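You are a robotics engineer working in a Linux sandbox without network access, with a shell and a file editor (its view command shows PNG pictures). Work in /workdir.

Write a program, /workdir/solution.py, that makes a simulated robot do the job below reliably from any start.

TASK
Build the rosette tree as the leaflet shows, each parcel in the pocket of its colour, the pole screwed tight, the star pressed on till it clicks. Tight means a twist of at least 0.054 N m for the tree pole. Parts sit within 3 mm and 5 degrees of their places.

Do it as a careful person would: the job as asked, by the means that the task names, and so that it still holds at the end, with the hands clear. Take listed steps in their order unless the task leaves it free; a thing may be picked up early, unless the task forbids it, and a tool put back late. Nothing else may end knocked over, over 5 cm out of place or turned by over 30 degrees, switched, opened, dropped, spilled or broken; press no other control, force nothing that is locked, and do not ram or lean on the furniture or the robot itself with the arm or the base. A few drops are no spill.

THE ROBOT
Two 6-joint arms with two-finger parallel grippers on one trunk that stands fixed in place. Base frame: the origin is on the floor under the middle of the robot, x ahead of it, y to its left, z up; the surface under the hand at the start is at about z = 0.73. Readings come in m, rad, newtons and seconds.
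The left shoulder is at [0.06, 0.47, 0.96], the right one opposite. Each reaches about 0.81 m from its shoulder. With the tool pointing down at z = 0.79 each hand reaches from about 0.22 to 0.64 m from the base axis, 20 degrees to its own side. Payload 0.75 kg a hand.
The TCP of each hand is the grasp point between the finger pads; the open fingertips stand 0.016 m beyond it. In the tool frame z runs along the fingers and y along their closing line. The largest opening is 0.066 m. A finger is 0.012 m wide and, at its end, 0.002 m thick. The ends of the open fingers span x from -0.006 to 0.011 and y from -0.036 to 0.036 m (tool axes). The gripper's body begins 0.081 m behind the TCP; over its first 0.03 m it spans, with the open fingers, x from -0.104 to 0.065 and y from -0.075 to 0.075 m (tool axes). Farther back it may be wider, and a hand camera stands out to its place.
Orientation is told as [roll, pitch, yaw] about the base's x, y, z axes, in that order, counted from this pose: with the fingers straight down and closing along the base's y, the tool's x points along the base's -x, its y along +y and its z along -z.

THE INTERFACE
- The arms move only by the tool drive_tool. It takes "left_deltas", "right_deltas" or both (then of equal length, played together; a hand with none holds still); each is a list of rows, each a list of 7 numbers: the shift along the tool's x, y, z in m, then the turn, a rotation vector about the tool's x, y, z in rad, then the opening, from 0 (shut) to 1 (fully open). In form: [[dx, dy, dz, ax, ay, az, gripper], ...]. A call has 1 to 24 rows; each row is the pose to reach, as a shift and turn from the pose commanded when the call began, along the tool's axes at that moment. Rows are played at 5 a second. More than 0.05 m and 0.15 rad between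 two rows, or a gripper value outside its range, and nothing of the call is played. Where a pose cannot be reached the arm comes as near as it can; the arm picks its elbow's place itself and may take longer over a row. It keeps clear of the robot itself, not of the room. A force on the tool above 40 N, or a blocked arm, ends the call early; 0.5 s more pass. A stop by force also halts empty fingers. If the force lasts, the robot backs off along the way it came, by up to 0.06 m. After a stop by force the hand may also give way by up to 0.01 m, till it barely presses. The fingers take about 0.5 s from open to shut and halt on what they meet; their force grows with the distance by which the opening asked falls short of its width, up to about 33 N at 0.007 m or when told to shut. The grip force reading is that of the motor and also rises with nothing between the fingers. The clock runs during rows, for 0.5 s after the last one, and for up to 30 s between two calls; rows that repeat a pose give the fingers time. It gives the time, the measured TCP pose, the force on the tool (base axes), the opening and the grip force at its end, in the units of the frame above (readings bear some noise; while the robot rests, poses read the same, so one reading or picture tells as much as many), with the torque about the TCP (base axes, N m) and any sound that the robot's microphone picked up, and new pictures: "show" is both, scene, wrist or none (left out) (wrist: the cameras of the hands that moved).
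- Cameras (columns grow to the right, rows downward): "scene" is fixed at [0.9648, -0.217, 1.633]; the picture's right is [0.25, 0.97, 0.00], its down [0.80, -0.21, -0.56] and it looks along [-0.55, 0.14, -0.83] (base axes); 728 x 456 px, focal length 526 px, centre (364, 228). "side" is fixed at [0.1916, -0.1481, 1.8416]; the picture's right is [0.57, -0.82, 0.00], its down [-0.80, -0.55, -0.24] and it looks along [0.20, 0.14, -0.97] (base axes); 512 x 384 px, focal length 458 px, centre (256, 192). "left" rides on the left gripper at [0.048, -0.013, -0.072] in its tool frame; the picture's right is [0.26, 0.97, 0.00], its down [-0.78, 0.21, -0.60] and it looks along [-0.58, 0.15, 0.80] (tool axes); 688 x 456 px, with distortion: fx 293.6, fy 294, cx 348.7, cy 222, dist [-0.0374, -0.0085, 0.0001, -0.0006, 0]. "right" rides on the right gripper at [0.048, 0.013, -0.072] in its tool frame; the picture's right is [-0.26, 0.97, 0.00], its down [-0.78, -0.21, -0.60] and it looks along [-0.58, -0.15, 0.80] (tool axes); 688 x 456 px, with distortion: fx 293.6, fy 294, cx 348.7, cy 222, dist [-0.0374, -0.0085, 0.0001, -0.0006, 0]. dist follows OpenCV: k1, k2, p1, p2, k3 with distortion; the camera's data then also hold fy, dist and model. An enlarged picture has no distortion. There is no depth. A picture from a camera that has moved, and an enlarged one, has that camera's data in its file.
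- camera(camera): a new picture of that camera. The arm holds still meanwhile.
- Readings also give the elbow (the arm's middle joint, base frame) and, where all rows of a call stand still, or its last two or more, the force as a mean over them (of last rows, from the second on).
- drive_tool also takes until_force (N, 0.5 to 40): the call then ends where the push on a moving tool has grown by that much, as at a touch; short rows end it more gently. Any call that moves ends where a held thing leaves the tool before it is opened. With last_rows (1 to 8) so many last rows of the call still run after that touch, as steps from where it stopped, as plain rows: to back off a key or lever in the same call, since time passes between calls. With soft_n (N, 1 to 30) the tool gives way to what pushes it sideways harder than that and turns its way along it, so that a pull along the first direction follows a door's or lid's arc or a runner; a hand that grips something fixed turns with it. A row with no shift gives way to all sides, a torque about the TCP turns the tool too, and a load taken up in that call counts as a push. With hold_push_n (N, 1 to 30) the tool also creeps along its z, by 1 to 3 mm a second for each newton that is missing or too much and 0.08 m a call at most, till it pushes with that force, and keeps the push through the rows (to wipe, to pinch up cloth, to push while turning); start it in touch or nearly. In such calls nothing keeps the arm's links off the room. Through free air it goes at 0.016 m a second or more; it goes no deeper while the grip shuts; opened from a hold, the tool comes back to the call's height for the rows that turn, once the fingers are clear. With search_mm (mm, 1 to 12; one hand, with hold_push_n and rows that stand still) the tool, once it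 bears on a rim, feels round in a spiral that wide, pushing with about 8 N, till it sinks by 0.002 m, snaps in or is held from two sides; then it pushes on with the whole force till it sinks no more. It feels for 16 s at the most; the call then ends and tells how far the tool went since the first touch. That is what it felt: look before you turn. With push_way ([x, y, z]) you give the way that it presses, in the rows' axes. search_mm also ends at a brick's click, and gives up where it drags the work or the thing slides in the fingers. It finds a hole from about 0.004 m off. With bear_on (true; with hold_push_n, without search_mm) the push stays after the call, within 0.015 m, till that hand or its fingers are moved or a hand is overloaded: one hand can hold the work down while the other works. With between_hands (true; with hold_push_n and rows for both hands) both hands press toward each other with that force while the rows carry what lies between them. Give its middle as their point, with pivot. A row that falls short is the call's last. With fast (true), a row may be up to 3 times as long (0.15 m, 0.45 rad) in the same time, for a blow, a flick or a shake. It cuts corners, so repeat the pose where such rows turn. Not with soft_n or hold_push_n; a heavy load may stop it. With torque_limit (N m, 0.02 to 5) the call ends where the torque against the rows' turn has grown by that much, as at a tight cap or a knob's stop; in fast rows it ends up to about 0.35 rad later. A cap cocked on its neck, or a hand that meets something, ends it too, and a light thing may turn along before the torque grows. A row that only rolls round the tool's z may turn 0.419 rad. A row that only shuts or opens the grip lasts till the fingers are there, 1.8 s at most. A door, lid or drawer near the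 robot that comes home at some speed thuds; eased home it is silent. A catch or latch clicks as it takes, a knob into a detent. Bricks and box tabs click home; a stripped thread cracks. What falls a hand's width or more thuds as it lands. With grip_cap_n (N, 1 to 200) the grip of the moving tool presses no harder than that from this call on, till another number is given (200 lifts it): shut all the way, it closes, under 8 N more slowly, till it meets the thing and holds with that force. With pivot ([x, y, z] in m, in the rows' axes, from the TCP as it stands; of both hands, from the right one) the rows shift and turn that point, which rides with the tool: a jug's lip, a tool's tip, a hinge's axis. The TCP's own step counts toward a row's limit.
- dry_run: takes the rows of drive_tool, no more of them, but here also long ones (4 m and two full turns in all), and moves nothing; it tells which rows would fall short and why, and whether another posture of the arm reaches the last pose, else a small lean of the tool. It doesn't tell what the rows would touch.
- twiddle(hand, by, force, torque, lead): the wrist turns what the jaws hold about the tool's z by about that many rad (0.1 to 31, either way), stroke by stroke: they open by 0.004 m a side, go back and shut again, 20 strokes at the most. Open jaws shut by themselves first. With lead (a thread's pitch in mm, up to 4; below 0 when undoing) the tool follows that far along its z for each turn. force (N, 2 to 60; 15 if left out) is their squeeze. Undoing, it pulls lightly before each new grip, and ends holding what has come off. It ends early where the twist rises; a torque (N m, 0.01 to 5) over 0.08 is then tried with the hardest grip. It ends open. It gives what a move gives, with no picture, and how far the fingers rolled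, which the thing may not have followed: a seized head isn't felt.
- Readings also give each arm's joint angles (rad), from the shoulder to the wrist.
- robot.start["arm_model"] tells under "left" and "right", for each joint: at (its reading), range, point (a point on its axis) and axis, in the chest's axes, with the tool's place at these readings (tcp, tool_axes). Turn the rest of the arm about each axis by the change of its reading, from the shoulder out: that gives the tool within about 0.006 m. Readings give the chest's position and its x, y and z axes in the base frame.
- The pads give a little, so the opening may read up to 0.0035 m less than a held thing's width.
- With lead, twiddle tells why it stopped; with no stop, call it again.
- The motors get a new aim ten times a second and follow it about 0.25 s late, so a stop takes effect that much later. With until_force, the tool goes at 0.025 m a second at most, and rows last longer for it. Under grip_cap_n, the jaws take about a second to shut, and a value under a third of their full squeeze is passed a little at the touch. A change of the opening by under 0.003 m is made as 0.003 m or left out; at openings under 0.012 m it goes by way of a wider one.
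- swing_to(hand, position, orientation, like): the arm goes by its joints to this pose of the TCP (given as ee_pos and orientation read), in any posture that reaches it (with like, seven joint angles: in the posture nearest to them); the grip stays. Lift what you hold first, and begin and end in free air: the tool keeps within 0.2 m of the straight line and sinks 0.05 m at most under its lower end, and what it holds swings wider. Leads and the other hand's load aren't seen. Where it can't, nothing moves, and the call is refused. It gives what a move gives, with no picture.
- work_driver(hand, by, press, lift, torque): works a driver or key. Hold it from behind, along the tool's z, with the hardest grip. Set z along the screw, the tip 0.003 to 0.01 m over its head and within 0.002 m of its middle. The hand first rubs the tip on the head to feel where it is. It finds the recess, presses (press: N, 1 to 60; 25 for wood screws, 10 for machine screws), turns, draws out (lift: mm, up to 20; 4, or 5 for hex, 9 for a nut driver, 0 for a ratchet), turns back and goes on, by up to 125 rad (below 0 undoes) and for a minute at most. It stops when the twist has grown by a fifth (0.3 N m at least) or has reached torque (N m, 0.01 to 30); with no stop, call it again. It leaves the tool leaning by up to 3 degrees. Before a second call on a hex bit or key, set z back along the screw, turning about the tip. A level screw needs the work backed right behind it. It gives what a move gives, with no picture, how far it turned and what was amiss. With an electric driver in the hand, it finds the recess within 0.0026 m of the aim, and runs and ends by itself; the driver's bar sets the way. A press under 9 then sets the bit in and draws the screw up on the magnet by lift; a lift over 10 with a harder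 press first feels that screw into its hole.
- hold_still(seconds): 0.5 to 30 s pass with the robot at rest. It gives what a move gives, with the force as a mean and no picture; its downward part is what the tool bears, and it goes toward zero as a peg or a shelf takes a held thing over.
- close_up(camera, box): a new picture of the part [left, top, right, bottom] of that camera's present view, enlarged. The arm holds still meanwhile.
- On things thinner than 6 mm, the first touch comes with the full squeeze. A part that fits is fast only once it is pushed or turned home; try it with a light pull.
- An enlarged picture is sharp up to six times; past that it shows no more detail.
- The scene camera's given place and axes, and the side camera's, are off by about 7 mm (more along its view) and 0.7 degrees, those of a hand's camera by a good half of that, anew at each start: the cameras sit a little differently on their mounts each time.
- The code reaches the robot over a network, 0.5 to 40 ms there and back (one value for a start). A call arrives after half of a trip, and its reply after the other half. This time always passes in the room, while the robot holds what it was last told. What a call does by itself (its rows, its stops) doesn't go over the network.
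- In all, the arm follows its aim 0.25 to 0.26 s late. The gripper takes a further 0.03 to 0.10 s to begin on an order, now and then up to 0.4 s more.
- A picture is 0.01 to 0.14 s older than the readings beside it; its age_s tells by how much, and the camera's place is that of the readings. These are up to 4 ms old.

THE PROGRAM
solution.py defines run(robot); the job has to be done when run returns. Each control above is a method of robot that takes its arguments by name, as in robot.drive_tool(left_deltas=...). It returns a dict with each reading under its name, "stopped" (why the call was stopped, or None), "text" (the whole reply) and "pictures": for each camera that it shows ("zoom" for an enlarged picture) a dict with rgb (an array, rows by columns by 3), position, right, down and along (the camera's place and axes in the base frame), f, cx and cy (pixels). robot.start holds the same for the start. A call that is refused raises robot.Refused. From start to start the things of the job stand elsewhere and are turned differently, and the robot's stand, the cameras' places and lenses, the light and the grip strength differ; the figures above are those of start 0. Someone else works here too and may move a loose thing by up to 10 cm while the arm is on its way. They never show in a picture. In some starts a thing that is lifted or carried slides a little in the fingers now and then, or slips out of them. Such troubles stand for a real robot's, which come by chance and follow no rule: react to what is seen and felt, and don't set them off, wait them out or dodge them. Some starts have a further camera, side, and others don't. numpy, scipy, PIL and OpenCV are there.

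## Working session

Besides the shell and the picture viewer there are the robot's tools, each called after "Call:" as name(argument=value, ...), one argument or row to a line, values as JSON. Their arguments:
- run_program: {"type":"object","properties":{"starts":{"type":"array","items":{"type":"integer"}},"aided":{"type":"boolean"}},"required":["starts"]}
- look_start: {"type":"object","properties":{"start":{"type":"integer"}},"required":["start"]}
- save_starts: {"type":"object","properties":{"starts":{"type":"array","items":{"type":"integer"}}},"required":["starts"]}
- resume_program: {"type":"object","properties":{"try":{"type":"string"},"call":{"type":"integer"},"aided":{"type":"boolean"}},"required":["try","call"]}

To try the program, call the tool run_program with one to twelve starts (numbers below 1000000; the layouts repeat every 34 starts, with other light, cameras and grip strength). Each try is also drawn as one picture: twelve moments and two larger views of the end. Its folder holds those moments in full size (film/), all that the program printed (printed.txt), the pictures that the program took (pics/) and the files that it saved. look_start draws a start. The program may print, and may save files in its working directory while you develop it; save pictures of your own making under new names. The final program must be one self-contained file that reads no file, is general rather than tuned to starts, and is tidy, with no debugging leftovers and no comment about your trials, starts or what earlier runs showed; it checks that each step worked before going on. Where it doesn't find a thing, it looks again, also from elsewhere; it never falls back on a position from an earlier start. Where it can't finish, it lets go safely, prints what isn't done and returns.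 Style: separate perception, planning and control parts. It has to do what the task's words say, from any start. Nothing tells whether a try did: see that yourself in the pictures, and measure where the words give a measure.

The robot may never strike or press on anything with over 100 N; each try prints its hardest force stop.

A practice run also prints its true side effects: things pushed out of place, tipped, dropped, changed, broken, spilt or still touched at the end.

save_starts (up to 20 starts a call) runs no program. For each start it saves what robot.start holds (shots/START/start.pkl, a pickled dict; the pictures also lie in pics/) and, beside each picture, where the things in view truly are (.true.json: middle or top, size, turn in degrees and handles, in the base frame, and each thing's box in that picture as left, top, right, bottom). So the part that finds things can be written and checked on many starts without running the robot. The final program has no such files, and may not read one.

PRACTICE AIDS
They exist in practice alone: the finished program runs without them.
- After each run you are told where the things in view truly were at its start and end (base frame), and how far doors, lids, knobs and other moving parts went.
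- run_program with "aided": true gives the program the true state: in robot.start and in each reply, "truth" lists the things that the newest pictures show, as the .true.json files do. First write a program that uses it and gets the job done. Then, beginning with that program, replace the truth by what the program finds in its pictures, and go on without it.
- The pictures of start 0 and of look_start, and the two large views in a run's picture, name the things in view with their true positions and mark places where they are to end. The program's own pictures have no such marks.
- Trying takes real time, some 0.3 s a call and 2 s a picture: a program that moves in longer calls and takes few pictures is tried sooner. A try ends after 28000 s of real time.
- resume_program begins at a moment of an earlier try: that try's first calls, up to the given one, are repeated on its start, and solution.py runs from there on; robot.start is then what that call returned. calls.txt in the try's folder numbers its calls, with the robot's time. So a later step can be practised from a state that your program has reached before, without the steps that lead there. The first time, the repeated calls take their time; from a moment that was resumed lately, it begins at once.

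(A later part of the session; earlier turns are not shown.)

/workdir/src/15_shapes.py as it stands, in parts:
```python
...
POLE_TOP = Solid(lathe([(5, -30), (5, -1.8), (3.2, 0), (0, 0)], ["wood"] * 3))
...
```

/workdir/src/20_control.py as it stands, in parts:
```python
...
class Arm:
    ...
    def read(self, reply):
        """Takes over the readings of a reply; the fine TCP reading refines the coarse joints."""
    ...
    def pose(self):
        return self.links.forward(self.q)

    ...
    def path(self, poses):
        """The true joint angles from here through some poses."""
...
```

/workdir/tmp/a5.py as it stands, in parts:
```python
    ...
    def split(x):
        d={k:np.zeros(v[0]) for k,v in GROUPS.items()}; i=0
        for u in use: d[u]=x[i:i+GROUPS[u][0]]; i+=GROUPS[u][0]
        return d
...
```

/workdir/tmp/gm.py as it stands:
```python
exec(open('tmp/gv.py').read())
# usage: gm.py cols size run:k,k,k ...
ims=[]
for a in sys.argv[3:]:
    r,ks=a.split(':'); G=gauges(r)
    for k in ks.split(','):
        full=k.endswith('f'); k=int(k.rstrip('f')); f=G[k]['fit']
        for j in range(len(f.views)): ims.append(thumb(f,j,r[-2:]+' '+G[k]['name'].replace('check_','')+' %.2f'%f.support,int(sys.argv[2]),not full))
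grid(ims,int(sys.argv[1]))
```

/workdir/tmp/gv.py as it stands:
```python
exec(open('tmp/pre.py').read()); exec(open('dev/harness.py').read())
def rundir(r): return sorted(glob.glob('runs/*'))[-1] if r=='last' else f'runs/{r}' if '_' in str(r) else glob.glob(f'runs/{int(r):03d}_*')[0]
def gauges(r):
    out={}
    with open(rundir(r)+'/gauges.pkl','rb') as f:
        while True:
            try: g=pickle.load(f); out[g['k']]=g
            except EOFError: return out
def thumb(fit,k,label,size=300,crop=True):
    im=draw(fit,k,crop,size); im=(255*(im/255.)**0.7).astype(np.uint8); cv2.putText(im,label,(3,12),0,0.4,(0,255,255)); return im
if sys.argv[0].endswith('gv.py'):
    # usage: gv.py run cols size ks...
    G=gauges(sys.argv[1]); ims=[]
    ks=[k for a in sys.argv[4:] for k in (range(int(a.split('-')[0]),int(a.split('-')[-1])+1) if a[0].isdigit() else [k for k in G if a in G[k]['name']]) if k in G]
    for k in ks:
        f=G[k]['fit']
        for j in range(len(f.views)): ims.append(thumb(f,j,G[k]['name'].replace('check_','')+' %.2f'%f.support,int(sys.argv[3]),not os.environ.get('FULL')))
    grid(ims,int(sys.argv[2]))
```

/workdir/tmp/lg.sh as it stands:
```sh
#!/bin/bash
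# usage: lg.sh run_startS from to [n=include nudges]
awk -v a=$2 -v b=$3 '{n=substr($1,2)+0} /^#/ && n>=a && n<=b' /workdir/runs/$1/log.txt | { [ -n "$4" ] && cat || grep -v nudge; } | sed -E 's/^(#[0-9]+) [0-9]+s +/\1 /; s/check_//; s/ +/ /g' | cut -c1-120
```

View /workdir/tmp/b.png

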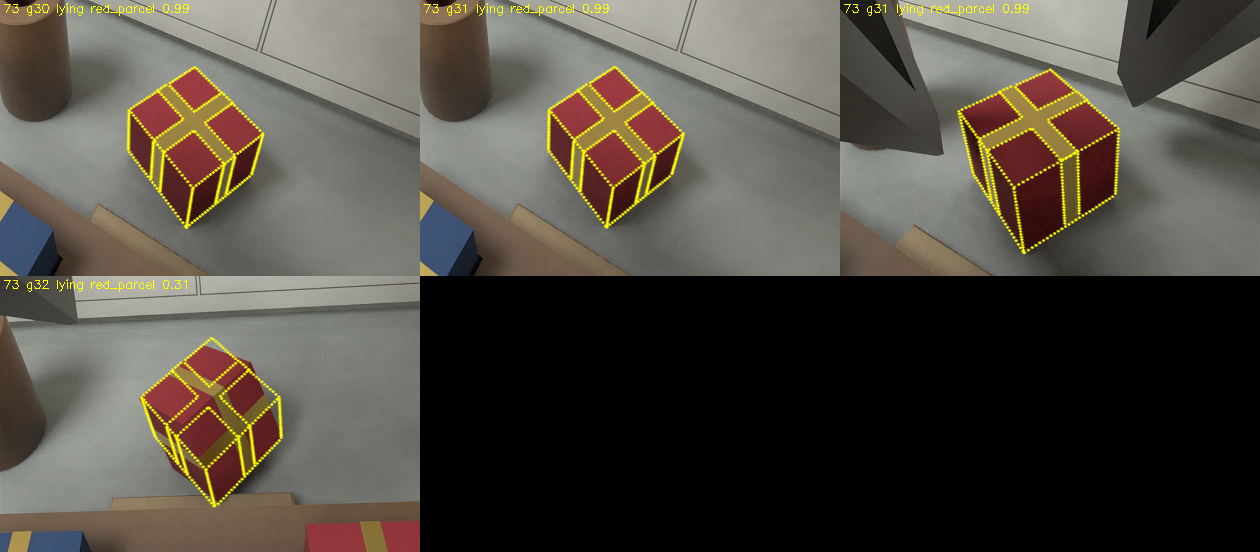

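View /workdir/tmp/a.png

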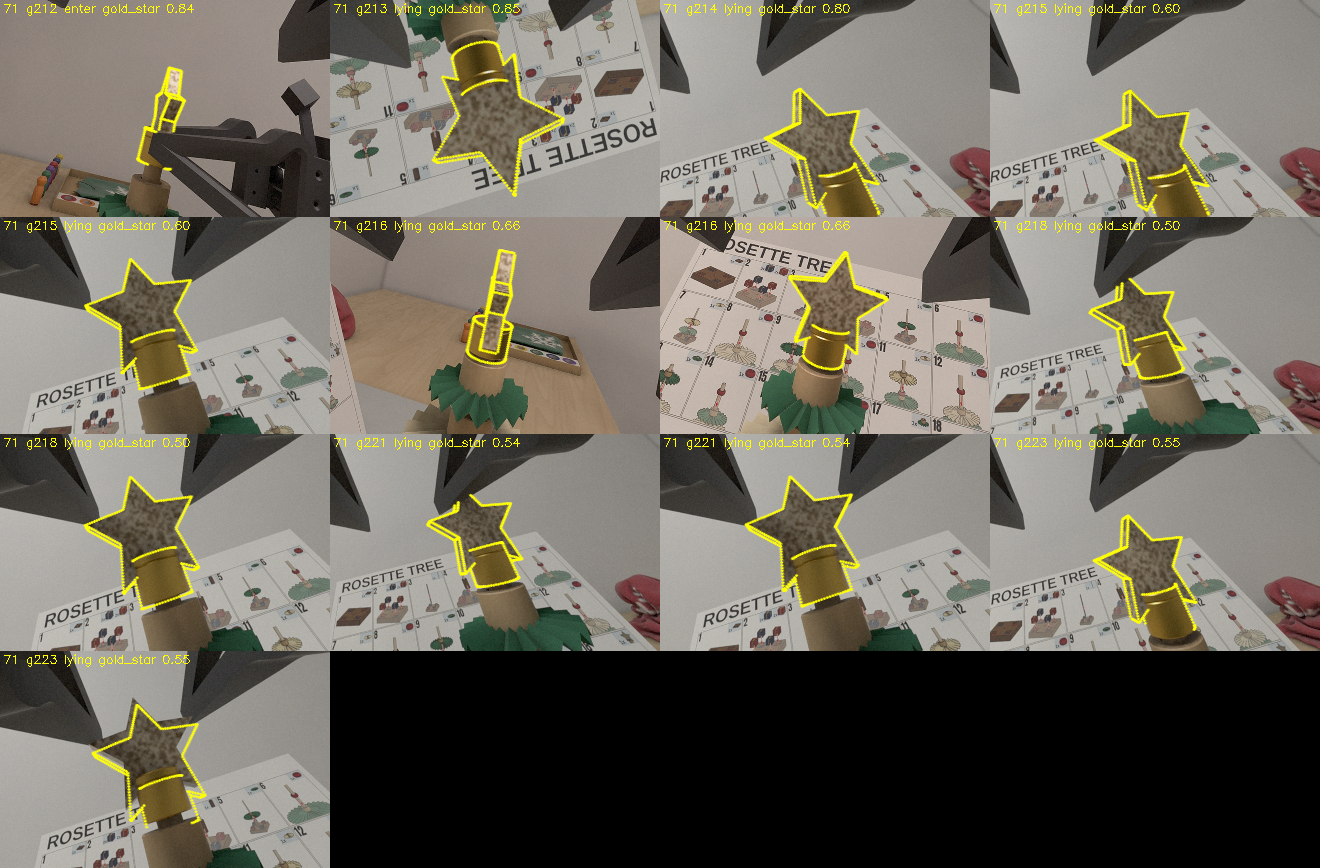

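```bash
cd /workdir; tmp/lg.sh 055_start71 1440 1515 n | grep -v "nudge" ; sed -n '1483,1516p' runs/055_start71/calls.log | sed -E "s/'position.*\}/}/; s/; right joints allow[^;]*//" | cut -c1-150;  tmp/lg.sh 055_start71 1503 1512 n | grep nudge; echo; for f in runs/04[89]*/log.txt runs/05[45]*/log.txt; do grep -A1 "ENTRY" $f | grep "lying gold_star" | head -2 | sed -E "s#^.* sup#$(basename $(dirname $f)) sup#"; done
```

```text
#1441 g206 lying gold_star n1 sup 0.84 d [-0.5 2.0 -1.8] [-0.4 0.2 0.0]
#1446 g207 lying gold_star n2 sup 0.71 d [0.0 -0.3 0.1] [-0.7 0.7 -0.1]
#1456 grip 0.0284 12.0
#1457 DELIVER gold star 5
#1461 g208 held gold_star n1 sup 0.75 d [0.2 1.3 -0.1] [1.9 1.1 0.3]
#1469 g209 bearings POLE_TOP n1 sup 0.71 d [-1.3 -1.8 -0.4] [0.0 0.0 -0.0]
#1469 g210 bearings POLE_TOP n1 sup 0.73 d [1.2 -2.0 -1.2] [0.0 -0.0 -0.0]
#1469 g211 watch_entry gold_star n2 sup 0.63 d [-0.7 3.2 2.3] [-1.3 0.7 -0.1]
#1469 adopt shift [0.6 -3.5 -2.3]
#1482 g212 enter gold_star n1 sup 0.84 d [-1.3 -2.6 0.1] [1.0 0.0 0.2]
#1482 ENTRY depth 6.9 off 0.6 tilt 1 slip [-0.8 0.1 0.4]
#1491 g213 lying gold_star n1 sup 0.85 d [0.7 -0.9 -2.0] [0.1 0.0 7.6]
#1491 TROUBLE the star sits askew on the pole
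#1491 RECOVER
#1491 ERRAND gold star right lean 1.4 cost 0.8 at [526.3 -8.2 984.1] 
#1497 g214 lying gold_star n1 sup 0.80 d [-0.2 1.3 0.6] [0.1 -0.1 0.6]
#1503 g215 lying gold_star n2 sup 0.60 d [0.3 0.2 -0.8] [-0.0 0.1 0.7]
#1513 grip 0.012 12.4
#1515 TROUBLE the gold star is not in the hand
#1515 RECOVER
#1483 drive_tool {'right_deltas': 2} | t: 1921.6 
#1484 drive_tool {'right_deltas': 1} | t: 1922.3 
#1485 drive_tool {'right_deltas': 4} | t: 1923.8 
#1486 drive_tool {'right_deltas': 4} | t: 1925.1 
#1487 drive_tool {'right_deltas': 1} | t: 1925.8 
#1488 close_up {'camera': 'right', 'box': [190, 31, 490, 230]} | 2.20 times; it has an f, cx and cy of its own
#1489 swing_to {'hand': 'left', 'position': [0.44505865675758954, 0.3250316978412916, 1.1370012814199462], 'orientation': [-0.26688643462900574, -0.65
#1490 swing_to {'hand': 'left', 'position': [0.24642736885292238, 0.5033402577729226, 1.1026471357563], 'orientation': [0.0472154108871083, -0.2994129
#1491 close_up {'camera': 'right', 'box': [214, 38, 463, 203]} | 2.66 times; it has an f, cx and cy of its own
#1492 drive_tool {'right_deltas': 3} | t: 1931.0 
#1493 swing_to {'hand': 'right', 'position': [0.4578588362053262, -0.005674721263655048, 1.0705674744156537], 'orientation': [-2.4388222220357894, 1.4
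#1494 swing_to {'hand': 'right', 'position': [0.37072654544849803, 0.15894100573314487, 0.97448899433905], 'orientation': [-1.0990476587020583, -0.199
#1495 swing_to {'hand': 'right', 'position': [0.5104988539159799, 0.031926429197562715, 1.0725004039873536], 'orientation': [0.18981698568180233, -1.4
#1496 drive_tool {'right_deltas': 1} | t: 1938.2 
#1497 close_up {'camera': 'right', 'box': [0, 0, 445, 295]} | 1.28 times; it has an f, cx and cy of its own
#1498 swing_to {'hand': 'right', 'position': [0.5106101376278135, -0.007882938748327406, 1.1313522541747476], 'orientation': [0.3368570469851371, -1.4
#1499 swing_to {'hand': 'right', 'position': [0.5135833690817555, -0.00018799071804179168, 1.0629881192143884], 'orientation': [0.05723943745247761, -
#1500 drive_tool {'right_deltas': 4} | t: 1942.0 ; heard: snap
#1501 drive_tool {'right_deltas': 2} | t: 1942.9 
#1502 drive_tool {'right_deltas': 1} | t: 1943.6 
#1503 close_up {'camera': 'right', 'box': [103, 0, 518, 275]} | 1.54 times; it has an f, cx and cy of its own
#1504 drive_tool {'right_deltas': 2} | t: 1950.2 
#1505 drive_tool {'right_deltas': 2} | t: 1951.1 
#1506 drive_tool {'right_deltas': 2} | t: 1952.0 
#1507 drive_tool {'right_deltas': 2} | t: 1953.0 
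#1508 drive_tool {'right_deltas': 2} | t: 1953.9 
#1509 drive_tool {'right_deltas': 2} | t: 1954.8 
#1510 drive_tool {'right_deltas': 2} | t: 1955.7 
#1511 drive_tool {'right_deltas': 2} | t: 1956.6 
#1512 drive_tool {'right_deltas': 2} | t: 1957.7 
#1513 drive_tool {'right_deltas': 7, 'grip_cap_n': 14} | t: 1961.2 
#1514 drive_tool {'right_deltas': 6} | t: 1963.0 ; stopped in row 5 (right hand): the held thing left the tool; the commanded pose is now the measured
#1515 swing_to {'hand': 'right', 'position': [0.5129071072561433, -0.0014429174705777037, 1.0794669623156106], 'orientation': [-0.09498072312078092, -
#1516 swing_to {'hand': 'right', 'position': [0.5131483284270714, -0.22833838837040565, 1.1993556345507563], 'orientation': [0.11820838524700386, -1.2
#1504 nudge [0.6 1.0 24.5] step [-3.4 20.7 23.0 8.7 16.0 23.7] err [1.5 -20.7 -16.7 -26.3 -12.5 -11.4]
#1505 nudge [0.6 0.9 26.1] step [-1.6 23.1 19.5 19.8 12.0 19.6] err [0.7 -24.0 -13.8 -32.3 -10.5 -12.4]
#1506 nudge [0.4 1.0 27.2] step [-0.7 25.6 15.7 28.0 10.1 17.9] err [0.8 -25.4 -13.0 -36.0 -10.8 -10.8]
#1507 nudge [0.3 1.0 27.2] step [-0.8 25.4 13.7 34.2 10.9 12.7] err [0.5 -26.0 -10.3 -41.6 -10.7 -5.9]
#1508 nudge [0.3 0.9 27.2] step [-0.6 25.9 11.0 39.8 10.9 7.7] err [0.4 -26.4 -9.5 -41.5 -10.7 -6.0]
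#1509 nudge [0.3 0.9 27.2] step [-0.5 26.4 9.7 41.0 10.8 6.4] err [0.1 -26.1 -8.0 -47.2 -11.2 -3.1]
#1510 nudge [0.0 0.8 27.1] step [0.0 26.1 8.4 46.1 11.2 4.3] err [0.3 -26.9 -6.8 -46.2 -11.1 -4.1]

048_start10 sup 0.89 d [0.6 -0.8 -2.3] [0.1 -0.8 0.3]
048_start11 sup 0.90 d [0.6 0.2 -1.9] [0.0 -1.1 -0.8]
048_start12 sup 0.89 d [-0.6 0.7 -2.7] [0.2 -1.0 -2.1]
048_start13 sup 0.83 d [0.5 0.5 -2.0] [0.1 -0.8 0.6]
048_start14 sup 0.91 d [0.4 -0.1 -1.1] [-0.2 -1.2 0.6]
048_start36 sup 0.86 d [1.5 -0.5 -1.9] [0.1 -0.7 0.7]
048_start39 sup 0.86 d [1.3 -0.9 -2.0] [-0.2 -2.3 3.6]
048_start52 sup 0.85 d [0.8 -0.5 -3.0] [0.3 -0.9 -0.1]
048_start6 sup 0.84 d [0.2 0.2 -2.4] [0.1 -0.8 -1.3]
049_start1 sup 0.83 d [1.2 -0.0 -1.7] [0.0 -0.7 0.1]
049_start12 sup 0.93 d [0.4 0.7 -1.9] [-0.0 -1.2 1.6]
049_start14 sup 0.92 d [0.2 -0.4 -2.1] [-0.0 -0.9 1.4]
049_start52 sup 0.83 d [-0.0 -0.4 -1.4] [0.3 -1.0 0.8]
054_start18 sup 0.81 d [0.5 -0.2 -1.5] [-0.0 -0.2 -0.1]
054_start4 sup 0.92 d [0.2 -0.2 -2.0] [0.0 -1.2 0.3]
054_start7 sup 0.89 d [1.1 -0.2 -1.6] [-0.2 -1.1 0.1]
055_start70 sup 0.93 d [1.0 -0.0 -1.5] [-0.1 -0.8 0.0]
055_start71 sup 0.85 d [0.7 -0.9 -2.0] [0.1 0.0 7.6]
055_start76 sup 0.88 d [0.8 0.3 -2.1] [0.1 -1.1 0.4]
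055_start77 sup 0.91 d [0.8 0.4 -1.8] [0.0 -1.1 -1.4]
055_start81 sup 0.86 d [1.0 -0.8 -1.6] [-0.0 -0.8 0.6]
055_start83 sup 0.91 d [0.7 0.8 -3.1] [-0.0 -1.2 -1.3]
055_start84 sup 0.86 d [0.2 -0.3 -2.4] [0.3 -0.7 3.1]
055_start85 sup 0.01 d [0.0 -0.0 0.0] [-0.2 0.0 0.1]
055_start85 sup 0.82 d [-0.1 -0.9 -2.4] [-0.0 -1.1 1.7]
055_start87 sup 0.88 d [0.7 0.2 -1.7] [0.4 -0.9 -0.1]
```

```bash
cd /workdir; ev(){ awk -v a=$2 -v b=$3 '{n=substr($1,2)+0} /^#/ && n>=a && n<=b' runs/$1/log.txt | grep -E "TROUBLE|ERRAND|SURVEY|DELIVER|grip|$4" | sed -E 's/^(#[0-9]+) [0-9]+s +/\1 /; s/check_//; s/ +/ /g' | cut -c1-112; }; echo 84; n=$(grep "not in the hand" runs/055_start84/log.txt | head -1 | sed -E 's/^#([0-9]+).*/\1/'); ev 055_start84 $((n-45)) $((n+125)) "lying|held|ENTRY"; echo 85; ev 055_start85 1470 1690 "lying|held|bearings"; grep -E "thud|left the tool" runs/055_start{84,85,76}/calls.log | sed -E "s/'position.*\}/}/; s/; (right|left) joints allow[^;]*//" | cut -c15-150
```

```text
84
#1353 ENTRY depth 3.9 off 1.1 tilt 0 slip [0.2 0.2 0.9]
#1361 ENTRY depth 12.5 off 0.5 tilt 1 slip [-0.0 -0.0 0.0]
#1367 g196 lying red_bead n1 sup 0.77 d [-0.1 0.3 -0.4] [0.4 -0.4 1.3]
#1367 ERRAND tiny green rosette right lean 0.78 cost 0.2 at [304.2 -378.6 741.9] 
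#1374 g197 lying tiny_green_rosette n1 sup 0.66 d [0.0 -1.0 -0.4] [-0.0 -0.0 2.1]
#1380 g198 lying tiny_green_rosette n2 sup 0.40 d [-0.2 -0.3 0.3] [-0.1 0.0 3.5]
#1386 grip 0.0 0.1
#1387 TROUBLE the tiny green rosette is not in the hand
#1485 SURVEY missing: []
#1485 ERRAND tiny green rosette right lean 0.78 cost 0.1 at [357.5 -308.8 742.2] 
#1489 g199 lying tiny_green_rosette n1 sup 0.64 d [-0.5 -0.5 -0.7] [-0.0 0.0 1.5]
#1494 g200 lying tiny_green_rosette n2 sup 0.66 d [0.3 0.1 -0.3] [0.0 -0.1 -2.1]
#1500 grip 0.0211 0.4
#1501 DELIVER tiny green rosette 5
#1506 g201 held tiny_green_rosette n1 sup 0.66 d [0.9 -2.1 -1.0] [-0.0 0.0 -0.0]
85
#1486 g225 lying gold_star n1 sup 0.01 d [0.0 -0.0 0.0] [-0.2 0.0 0.1]
#1486 TROUBLE the gold star is not where it was seen
#1496 g226 lying gold_star n2 sup 0.11 d [-0.2 -0.9 -0.6] [-0.3 1.8 -0.2]
#1496 TROUBLE the gold star is not where it was seen
#1594 SURVEY missing: []
#1594 ERRAND gold star right lean 1.4 cost 0.3 at [409.4 -40.5 750.3] 
#1600 g227 lying gold_star n1 sup 0.77 d [-1.3 0.2 -0.5] [-2.3 -0.2 -0.5]
#1605 g228 lying gold_star n2 sup 0.76 d [-0.0 -0.1 0.1] [-0.2 -0.1 -0.0]
#1615 grip 0.0282 12.1
#1616 DELIVER gold star 5
#1622 g229 held gold_star n1 sup 0.78 d [-0.3 -1.5 -0.2] [-1.7 -0.2 0.2]
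#1631 g230 bearings POLE_TOP n1 sup 0.28 d [3.4 0.2 0.3] [0.0 0.0 -0.0]
#1631 TROUBLE the watching hand does not find its bearings
#1631 DELIVER gold star 4
#1636 g231 held gold_star n1 sup 0.76 d [-0.0 -0.0 0.3] [-0.1 0.1 0.2]
#1645 g232 bearings POLE_TOP n1 sup 0.18 d [3.2 -0.1 0.8] [-0.0 -0.0 -0.0]
#1645 TROUBLE the watching hand does not find its bearings
#1645 DELIVER gold star 3
#1650 g233 held gold_star n1 sup 0.73 d [-0.1 -0.2 -0.5] [-0.1 0.1 0.0]
#1659 g234 bearings POLE_TOP n1 sup 0.18 d [2.0 0.7 -0.2] [0.0 -0.0 0.0]
#1659 TROUBLE the watching hand does not find its bearings
#1659 DELIVER gold star 2
#1664 g235 held gold_star n1 sup 0.75 d [-0.0 0.2 -0.0] [0.1 0.1 -0.1]
#1673 g236 bearings POLE_TOP n1 sup 0.20 d [2.8 0.8 0.2] [0.0 -0.0 0.0]
#1673 TROUBLE the watching hand does not find its bearings
#1673 DELIVER gold star 1
#1678 g237 held gold_star n1 sup 0.77 d [-0.1 -0.0 0.6] [-0.1 -0.2 0.1]
#1685 g238 bearings POLE_TOP n1 sup 0.67 d [-2.6 -2.6 0.9] [-0.0 0.0 0.0]
#1685 g239 bearings POLE_TOP n1 sup 0.67 d [-1.1 -1.0 0.2] [0.0 0.0 0.0]
85/calls.log:#1481 drive_tool {'right_deltas': 4} | t: 1921.5 ; heard: thud
76/calls.log:#890 drive_tool {'right_deltas': 2} | t: 1210.3 ; heard: thud ; stopped in row 2 (right hand): the held thing left the tool
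76/calls.log:#937 drive_tool {'right_deltas': 1} | t: 1298.2 ; stopped in row 1 (right hand): the held thing left the tool; the commande
76/calls.log:#1728 drive_tool {'right_deltas': 2} | t: 2294.3 ; stopped in row 2 (right hand): the held thing left the tool; the command
```

```bash
cd /workdir; awk '{n=substr($1,2)+0} /^#/ && n>=860 && n<=1300' runs/055_start76/log.txt | grep -v "nudge\|RECOVER\|adopt\|bearings POLE_TOP n1 sup 0.[6-9]" | sed -E 's/^(#[0-9]+) [0-9]+s +/\1 /; s/check_//; s/ +/ /g; s/_rosette//' | cut -c1-100
```

```text
#863 grip 0.0214 0.8
#864 DELIVER huge cream rosette 5
#870 g98 held huge_cream n1 sup 0.72 d [-0.0 0.5 -0.2] [-0.0 0.0 -0.0]
#879 g101 watch_entry huge_cream n1 sup 0.84 d [-1.3 2.1 1.6] [0.1 -0.4 -0.9]
#879 g102 watch_entry huge_cream n1 sup 0.90 d [-0.9 1.6 1.8] [0.2 -0.5 -1.0]
#888 g103 enter huge_cream n1 sup 0.93 d [-1.7 -0.9 0.7] [4.4 -12.5 -1.9]
#888 ENTRY depth 8.3 off 2.7 tilt 13 slip [-0.7 -0.0 0.9]
#898 g104 enter huge_cream n1 sup 0.24 d [-2.0 -7.0 3.0] [1.5 3.6 -0.4]
#898 TROUBLE the huge cream rosette does not sit well in the hand
#899 DELIVER huge cream rosette 4
#904 g105 held huge_cream n1 sup 0.43 d [-0.1 1.5 -1.6] [0.0 -0.0 -0.0]
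#914 g106 bearings POLE_TOP n1 sup 1.00 d [0.2 -2.0 12.2] [-0.1 0.1 0.0]
#914 g107 bearings POLE_TOP n1 sup 1.00 d [-0.4 -0.9 14.0] [0.0 0.1 0.0]
#914 g108 watch_entry huge_cream n1 sup 0.13 d [-5.8 1.7 -8.2] [-2.5 4.0 -0.5]
#914 g109 watch_entry huge_cream n1 sup 0.06 d [-5.1 -0.9 6.6] [1.8 -0.6 -1.1]
#914 TROUBLE the huge cream rosette does not sit well in the hand
#915 DELIVER huge cream rosette 3
#920 g110 held huge_cream n1 sup 0.40 d [-0.3 2.8 -0.6] [0.0 0.0 -0.0]
#932 g111 bearings POLE_TOP n1 sup 1.00 d [-0.5 -3.8 -0.7] [-0.3 0.1 0.0]
#932 g112 bearings POLE_TOP n1 sup 1.00 d [-0.7 -1.2 0.0] [0.0 0.1 -0.0]
#932 g113 watch_entry huge_cream n1 sup 0.28 d [13.2 1.6 -9.5] [0.8 1.1 2.1]
#932 g114 watch_entry huge_cream n1 sup 0.08 d [-0.8 5.7 -4.6] [-1.6 1.3 -0.4]
#932 TROUBLE the huge cream rosette does not sit well in the hand
#933 DELIVER huge cream rosette 2
#938 TROUBLE the huge cream rosette is not in the hand
#950 g115 lying huge_cream n2 sup 0.53 d [-2.0 0.9 5.2] [-3.8 -0.8 -2.6]
#950 ERRAND red bead left lean 0.92 cost 0.2 at [346.5 58.9 745.3] 
#955 g116 lying red_bead n1 sup 0.91 d [-1.8 1.7 -0.1] [-0.0 0.0 -1.3]
#960 g117 lying red_bead n2 sup 0.93 d [0.6 -0.5 -0.5] [-0.1 0.0 0.3]
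#966 grip 0.021 17.8
#967 DELIVER red bead 5
#973 g118 held red_bead n1 sup 0.97 d [-1.5 -0.6 -0.6] [-0.2 0.6 -0.1]
#984 g119 bearings POLE_TOP n1 sup 0.55 d [-10.1 0.4 4.9] [-0.1 -0.4 -0.0]
#984 g120 bearings POLE_TOP n1 sup 0.49 d [-1.0 11.1 9.3] [-0.1 0.1 0.0]
#984 g121 watch_entry red_bead n2 sup 0.41 d [8.1 2.4 -3.5] [0.9 0.3 -0.0]
#984 TROUBLE the red bead does not sit well in the hand
#984 DELIVER red bead 4
#989 g122 held red_bead n1 sup 0.97 d [-0.0 0.0 0.0] [-0.1 0.1 -0.1]
#999 g123 bearings POLE_TOP n1 sup 0.48 d [-10.1 0.6 5.3] [0.0 -0.3 0.0]
#999 g124 bearings POLE_TOP n1 sup 0.39 d [-1.4 11.0 6.6] [-0.2 -0.1 -0.0]
#999 g125 watch_entry red_bead n2 sup 0.73 d [9.0 -10.0 -5.9] [0.8 -1.1 0.1]
#1017 g126 enter red_bead n1 sup 0.90 d [-5.5 -0.3 -0.5] [-0.3 0.5 0.0]
#1017 ENTRY depth 5.6 off 0.4 tilt 0 slip [-0.4 1.0 -1.0]
#1023 g127 lying red_bead n1 sup 0.71 d [3.9 -5.1 -0.1] [-3.3 -2.8 2.5]
#1023 ERRAND large green rosette right lean 0.92 cost 0.2 at [507.9 -171.6 744.5] 
#1030 g128 lying large_green n1 sup 0.67 d [-0.3 -0.5 -0.5] [0.1 -0.0 1.8]
#1035 g129 lying large_green n2 sup 0.70 d [0.3 0.3 -0.3] [-0.0 -0.0 -0.2]
#1044 grip 0.021 0.2
#1045 DELIVER large green rosette 5
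#1052 g130 held large_green n1 sup 0.66 d [-0.1 1.0 -0.6] [0.0 0.0 0.0]
#1061 g131 bearings POLE_TOP n1 sup 0.54 d [-0.6 3.5 1.4] [0.1 -0.0 0.0]
#1061 g132 bearings POLE_TOP n1 sup 0.45 d [-12.5 1.7 2.6] [-0.1 -0.2 0.0]
#1061 g133 watch_entry large_green n1 sup 0.90 d [-0.5 -3.4 -1.5] [0.1 0.3 0.3]
#1061 g134 watch_entry large_green n1 sup 0.74 d [12.7 2.8 -2.5] [1.0 0.1 8.2]
#1073 g135 enter large_green n1 sup 0.83 d [2.1 9.0 0.6] [1.1 -3.6 3.3]
#1073 ENTRY depth -0.8 off 0.4 tilt 4 slip [0.2 0.0 -0.5]
#1078 g136 enter large_green n1 sup 0.84 d [1.7 8.5 1.3] [0.7 -2.9 -2.4]
#1078 ENTRY depth 0.3 off 2.5 tilt 3 slip [-0.2 0.0 0.3]
#1083 g137 enter large_green n1 sup 0.81 d [1.9 9.3 0.9] [0.9 -3.1 1.6]
#1083 ENTRY depth 2.3 off 0.5 tilt 3 slip [-0.2 0.1 -0.3]
#1088 g138 enter large_green n1 sup 0.82 d [3.1 8.0 0.3] [2.0 -6.9 -1.9]
#1088 ENTRY depth 5.7 off 1.1 tilt 7 slip [1.5 -0.3 -0.8]
#1093 g139 enter large_green n1 sup 0.83 d [1.9 9.4 1.0] [3.9 -17.1 -3.9]
#1093 ENTRY depth 5.4 off 0.3 tilt 18 slip [0.4 -0.1 -0.4]
#1098 g140 enter large_green n1 sup 0.84 d [0.3 8.9 1.7] [6.5 -29.4 -2.3]
#1098 ENTRY depth 7.6 off 1.2 tilt 30 slip [-0.4 0.1 0.4]
#1098 TROUBLE the large green rosette does not go onto the pole
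#1099 DELIVER large green rosette 4
#1105 g141 held large_green n1 sup 0.29 d [0.2 -0.1 5.2] [-0.0 0.0 -0.0]
#1105 TROUBLE the large green rosette does not sit well in the hand
#1116 g142 bearings POLE_TOP n1 sup 0.37 d [1.0 0.3 0.2] [-0.0 0.1 0.0]
#1116 g143 bearings POLE_TOP n1 sup 0.42 d [-0.2 2.5 0.9] [-0.1 -0.0 0.0]
#1116 g144 watch_entry large_green n1 sup 0.96 d [0.2 -1.8 1.2] [33.4 -12.5 0.8]
#1116 g145 watch_entry large_green n1 sup 0.25 d [-5.2 2.6 -7.9] [4.6 -1.4 1.0]
#1116 TROUBLE the large green rosette does not sit well in the hand
#1117 DELIVER large green rosette 3
#1123 g146 held large_green n1 sup 0.28 d [0.3 -0.1 5.2] [-0.0 0.0 -0.0]
#1123 TROUBLE the large green rosette does not sit well in the hand
#1134 g147 bearings POLE_TOP n1 sup 0.36 d [0.6 0.3 -0.3] [0.0 0.0 0.0]
#1134 g148 bearings POLE_TOP n1 sup 0.27 d [-0.0 2.8 0.2] [-0.0 -0.0 0.0]
#1134 TROUBLE the watching hand does not find its bearings
#1135 DELIVER large green rosette 2
#1141 g149 held large_green n1 sup 0.30 d [0.0 -0.0 5.2] [-0.0 -0.0 -0.0]
#1141 TROUBLE the large green rosette does not sit well in the hand
#1152 g150 bearings POLE_TOP n1 sup 0.35 d [1.9 0.1 -0.5] [-0.0 0.1 -0.0]
#1152 g151 bearings POLE_TOP n1 sup 0.30 d [0.1 3.1 0.0] [-0.0 -0.0 -0.0]
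#1152 TROUBLE the watching hand does not find its bearings
#1153 DELIVER large green rosette 1
#1159 g152 held large_green n1 sup 0.31 d [0.2 -0.1 4.6] [-0.0 0.0 0.0]
#1159 TROUBLE the large green rosette does not sit well in the hand
#1170 g153 bearings POLE_TOP n1 sup 0.41 d [2.0 0.5 -0.5] [-0.0 0.1 -0.0]
#1170 g154 bearings POLE_TOP n1 sup 0.28 d [0.2 3.0 0.4] [-0.1 -0.0 -0.0]
#1170 TROUBLE the watching hand does not find its bearings
#1177 g155 held large_green n1 sup 0.35 d [0.2 -0.2 5.2] [-0.0 0.0 0.0]
#1186 g156 lying large_green n1 sup 0.73 d [1.2 2.6 -0.5] [0.1 -0.0 3.1]
#1186 ERRAND large green rosette right lean 0.92 cost 0.1 at [327.7 -122.9 744.2] 
#1193 g157 lying large_green n1 sup 0.67 d [-0.2 -0.0 -0.2] [0.0 -0.0 0.6]
#1199 g158 lying large_green n2 sup 0.65 d [0.0 0.0 -0.0] [0.1 -0.1 -0.4]
#1205 grip 0.0195 0.8
#1206 DELIVER large green rosette 5
#1211 g159 held large_green n1 sup 0.73 d [-0.1 0.8 0.2] [0.0 0.0 0.0]
#1220 g160 bearings POLE_TOP n1 sup 0.41 d [6.0 10.0 -0.2] [-0.2 0.1 -0.0]
#1220 g161 bearings POLE_TOP n1 sup 0.53 d [-0.9 6.4 0.1] [0.1 0.4 0.0]
#1220 g162 watch_entry large_green n1 sup 0.80 d [-5.0 -10.5 -1.4] [0.1 0.7 -4.7]
#1220 g163 watch_entry large_green n1 sup 0.90 d [1.2 -4.4 -0.9] [0.2 0.1 -3.2]
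#1231 g164 enter large_green n1 sup 0.79 d [1.6 6.9 0.6] [0.1 -0.2 0.5]
#1231 ENTRY depth 2.0 off 0.4 tilt 0 slip [0.4 -0.0 -0.5]
#1234 g165 enter large_green n1 sup 0.74 d [2.5 8.0 2.5] [-1.6 4.6 -0.1]
#1234 ENTRY depth 5.7 off 0.1 tilt 5 slip [0.6 -0.3 1.1]
#1237 g166 enter large_green n1 sup 0.68 d [2.2 8.6 1.4] [-1.8 4.4 -2.0]
#1237 ENTRY depth 11.2 off 0.4 tilt 5 slip [0.1 0.0 -0.2]
#1243 g167 lying large_green n1 sup 0.45 d [4.0 1.6 20.4] [4.9 -6.2 2.6]
#1243 TROUBLE the large green rosette does not sit in its place
#1254 g168 lying large_green n2 sup 0.58 d [-0.1 -1.0 -0.9] [-0.1 1.0 -1.0]
#1254 ERRAND red bead left lean 0.92 cost 0.2 at [420.1 350.5 735.2] 
#1260 g169 lying red_bead n1 sup 0.90 d [-0.9 2.2 0.0] [-0.0 -0.0 -0.9]
#1265 g170 lying red_bead n2 sup 0.91 d [0.4 -0.5 -0.4] [-0.1 0.0 0.4]
#1271 grip 0.0197 15.1
#1272 DELIVER red bead 5
#1279 g171 held red_bead n1 sup 0.97 d [-1.6 -0.7 0.1] [0.2 -0.4 0.0]
#1290 g174 watch_entry red_bead n2 sup 0.86 d [-0.4 -0.2 0.8] [0.7 -1.4 0.0]
```

```bash
cd /workdir; python3 tmp/gm.py 4 330 055_start76:106f,119f,120f,126f,131f,132f,160f,161f,167f 055_start85:230f,232f,238f
```

```text
(no output)
```

View /workdir/tmp/a.png

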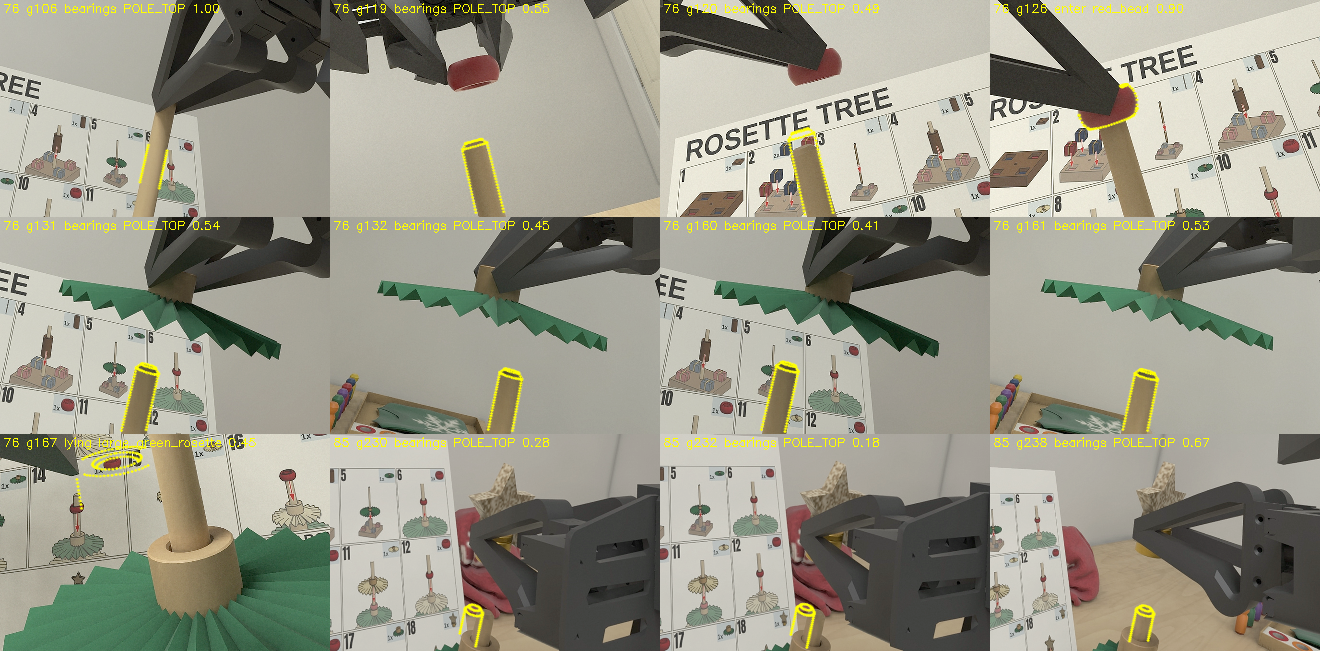

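```bash
cd /workdir; tmp/lg.sh 055_start85 1415 1486 | cut -c1-100;  sed -n '1476,1484p' runs/055_start85/calls.log | sed -E "s/'position.*\}/}/; s/; right joints allow[^;]*//" | cut -c1-150; python3 tmp/gm.py 4 330 055_start85:220f,221f,222f,223f,224f,225f,230,232,238
```

```text
#1417 g215 enter tiny_green_rosette n1 sup 0.77 d [0.6 0.4 0.4] [-1.7 2.8 -3.4]
#1417 ENTRY depth 8.9 off 0.3 tilt 3 slip [0.4 -0.0 0.3]
#1420 g216 enter tiny_green_rosette n1 sup 0.74 d [0.1 -0.9 0.2] [-1.9 3.0 1.0]
#1420 ENTRY depth 11.7 off 0.8 tilt 3 slip [-0.1 -0.0 0.3]
#1426 g217 lying tiny_green_rosette n1 sup 0.63 d [-3.0 -1.6 0.4] [0.0 -0.3 1.4]
#1426 ERRAND gold star right lean 1.57 cost 7.4 at [345.9 -278.5 748.4] 
#1432 g218 lying gold_star n1 sup 0.76 d [0.2 -0.7 0.4] [0.0 -0.4 -0.1]
#1437 g219 lying gold_star n2 sup 0.70 d [-0.3 0.0 0.6] [0.4 0.1 0.2]
#1447 grip 0.0264 12.8
#1448 DELIVER gold star 5
#1455 g220 held gold_star n1 sup 0.78 d [-0.1 -1.1 0.7] [0.2 0.6 -0.0]
#1464 g221 bearings POLE_TOP n1 sup 0.38 d [7.9 0.5 -0.9] [-0.0 0.0 0.0]
#1464 g222 bearings POLE_TOP n1 sup 0.84 d [-1.0 -2.6 0.1] [0.1 -0.0 0.0]
#1464 g223 watch_entry gold_star n2 sup 0.66 d [0.5 -8.1 -0.4] [0.5 1.2 -0.1]
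#1464 adopt shift [-0.8 8.2 0.4]
#1477 g224 enter gold_star n1 sup 0.79 d [1.3 1.9 0.0] [-0.6 -0.3 -0.6]
#1477 ENTRY depth 7.6 off 1.1 tilt 1 slip [1.1 -0.0 -0.1]
#1486 g225 lying gold_star n1 sup 0.01 d [0.0 -0.0 0.0] [-0.2 0.0 0.1]
#1486 TROUBLE the gold star is not where it was seen
#1486 RECOVER
#1476 drive_tool {'right_deltas': 1} | t: 1915.8 
#1477 close_up {'camera': 'left', 'box': [204, 0, 491, 190]} | 2.27 times; it has an f, cx and cy of its own
#1478 drive_tool {'right_deltas': 2} | t: 1917.9 
#1479 drive_tool {'right_deltas': 1} | t: 1918.6 
#1480 drive_tool {'right_deltas': 4} | t: 1920.2 
#1481 drive_tool {'right_deltas': 4} | t: 1921.5 ; heard: thud
#1482 drive_tool {'right_deltas': 1} | t: 1922.2 
#1483 close_up {'camera': 'right', 'box': [201, 26, 506, 227]} | 2.17 times; it has an f, cx and cy of its own
#1484 swing_to {'hand': 'left', 'position': [0.4591683069781059, 0.2912753276943033, 1.1400104141935383], 'orientation': [-0.26511380085733754, -0.709
```

View /workdir/tmp/a.png

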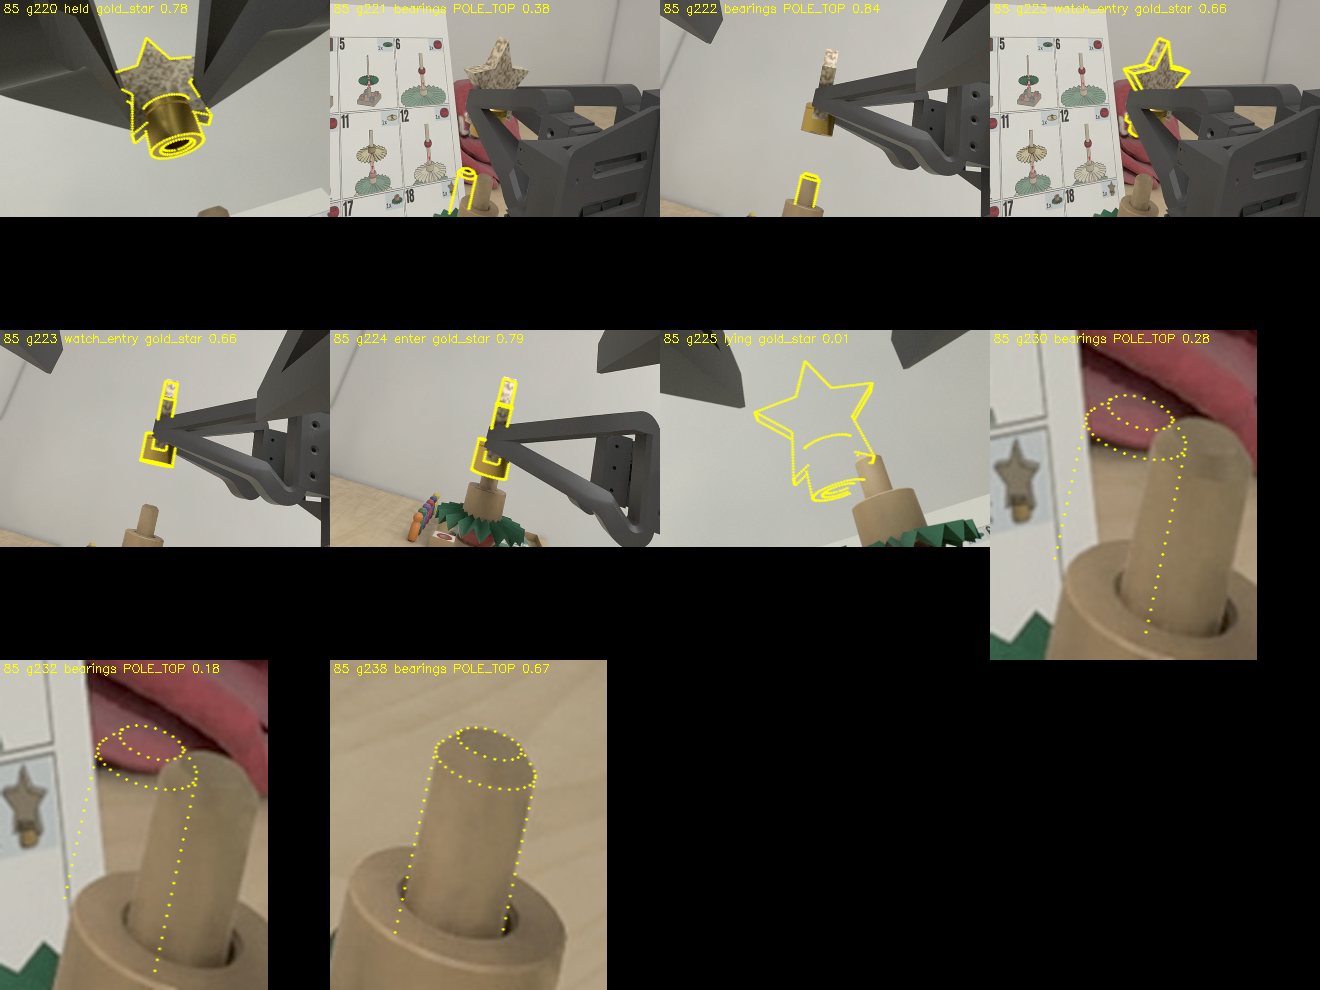

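```bash
cd /workdir; cat > tmp/mkb.py <<'E'
exec(open('tmp/gv.py').read())
B=[];W=[]
for r in sorted(glob.glob('runs/04[89]*')+glob.glob('runs/05[45]*')):
    r=r[5:]
    if not os.path.exists(f'runs/{r}/gauges.pkl'): continue
    try: G=gauges(r)
    except Exception as e: print(r,e); continue
    for k,g in G.items():
        if 'bearings POLE_TOP' in g['name']: B.append((r,k,g))
        if 'held' in g['name']: W.append((g['name'].split()[-1].split('_')[-1],g['fit'].views[0].width,g['fit'].support,r,k))
pickle.dump(B,open('tmp/B.pkl','wb'))
S=np.array([g['fit'].support for _,_,g in B]); D=np.array([np.linalg.norm(g['fit'].pose.p-g['pose'].p) for _,_,g in B])*1e3
print(len(B),np.histogram(S,np.arange(0,1.11,.1))[0],np.histogram(D,np.arange(0,17,1))[0])
print([(r[2:],k,round(s,2),round(d)) for (r,k,g),s,d in zip(B,S,D) if s<0.5 or d>7.5])
for kind in set(w[0] for w in W):
    w=sorted((round(x[1]*1e3,1),round(x[2],2),x[3][2:],x[4]) for x in W if x[0]==kind); print(kind,len(w),w[:9] if kind=='rosette' else w[:3],w[-1][0])
E
python3 tmp/mkb.py 2>&1 | sed 's/np.float64//g; s/_start/s/g'
```

```text
842 [  0   3   4   6  11  12  80 191 363 166   6] [ 33 187 275 155 146  32   4   2   0   0   0   3   3   1   1   0]
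[('8s10', 147, (0.94), 8), ('8s12', 220, (0.4), 2), ('8s6', 64, (0.42), 2), ('8s6', 220, (0.5), 3), ('9s1', 160, (0.5), 5), ('4s4', 180, (0.49), 3), ('5s76', 106, (1.0), 12), ('5s76', 107, (1.0), 14), ('5s76', 119, (0.55), 11), ('5s76', 120, (0.49), 15), ('5s76', 123, (0.48), 11), ('5s76', 124, (0.39), 13), ('5s76', 132, (0.45), 13), ('5s76', 142, (0.37), 1), ('5s76', 143, (0.42), 3), ('5s76', 147, (0.36), 1), ('5s76', 148, (0.27), 3), ('5s76', 150, (0.35), 2), ('5s76', 151, (0.3), 3), ('5s76', 153, (0.41), 2), ('5s76', 154, (0.28), 3), ('5s76', 160, (0.41), 12), ('5s77', 208, (0.49), 2), ('5s85', 221, (0.38), 8), ('5s85', 230, (0.28), 3), ('5s85', 232, (0.18), 3), ('5s85', 234, (0.18), 2), ('5s85', 236, (0.2), 3)]
star 33 [(26.3, (0.78), '5s85', 220), (27.0, (0.75), '4s4', 219), (27.2, (0.58), '8s10', 196)] 28.4
rosette 215 [(9.1, (0.4), '5s76', 110), (9.1, (0.43), '5s76', 105), (16.6, (0.77), '5s71', 195), (17.5, (0.8), '4s18', 174), (17.6, (0.74), '8s11', 192), (17.7, (0.73), '9s1', 190), (17.8, (0.7), '5s85', 207), (17.8, (0.77), '4s6', 195), (17.9, (0.66), '5s84', 201)] 21.7
trunk 28 [(23.4, (0.99), '9s14', 57), (23.4, (1.0), '8s14', 64), (23.5, (0.71), '8s39', 65)] 25.3
bead 175 [(19.5, (0.62), '9s12', 3), (19.5, (0.7), '8s11', 121), (19.5, (0.73), '9s52', 150)] 21.3
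parcel 363 [(25.1, (0.7), '9s52', 20), (25.1, (0.77), '8s52', 20), (25.1, (0.82), '8s52', 17)] 35.7
pole 35 [(6.3, (0.76), '4s18', 31), (6.4, (0.82), '8s1', 36), (6.5, (0.37), '8s39', 39)] 8.8
```

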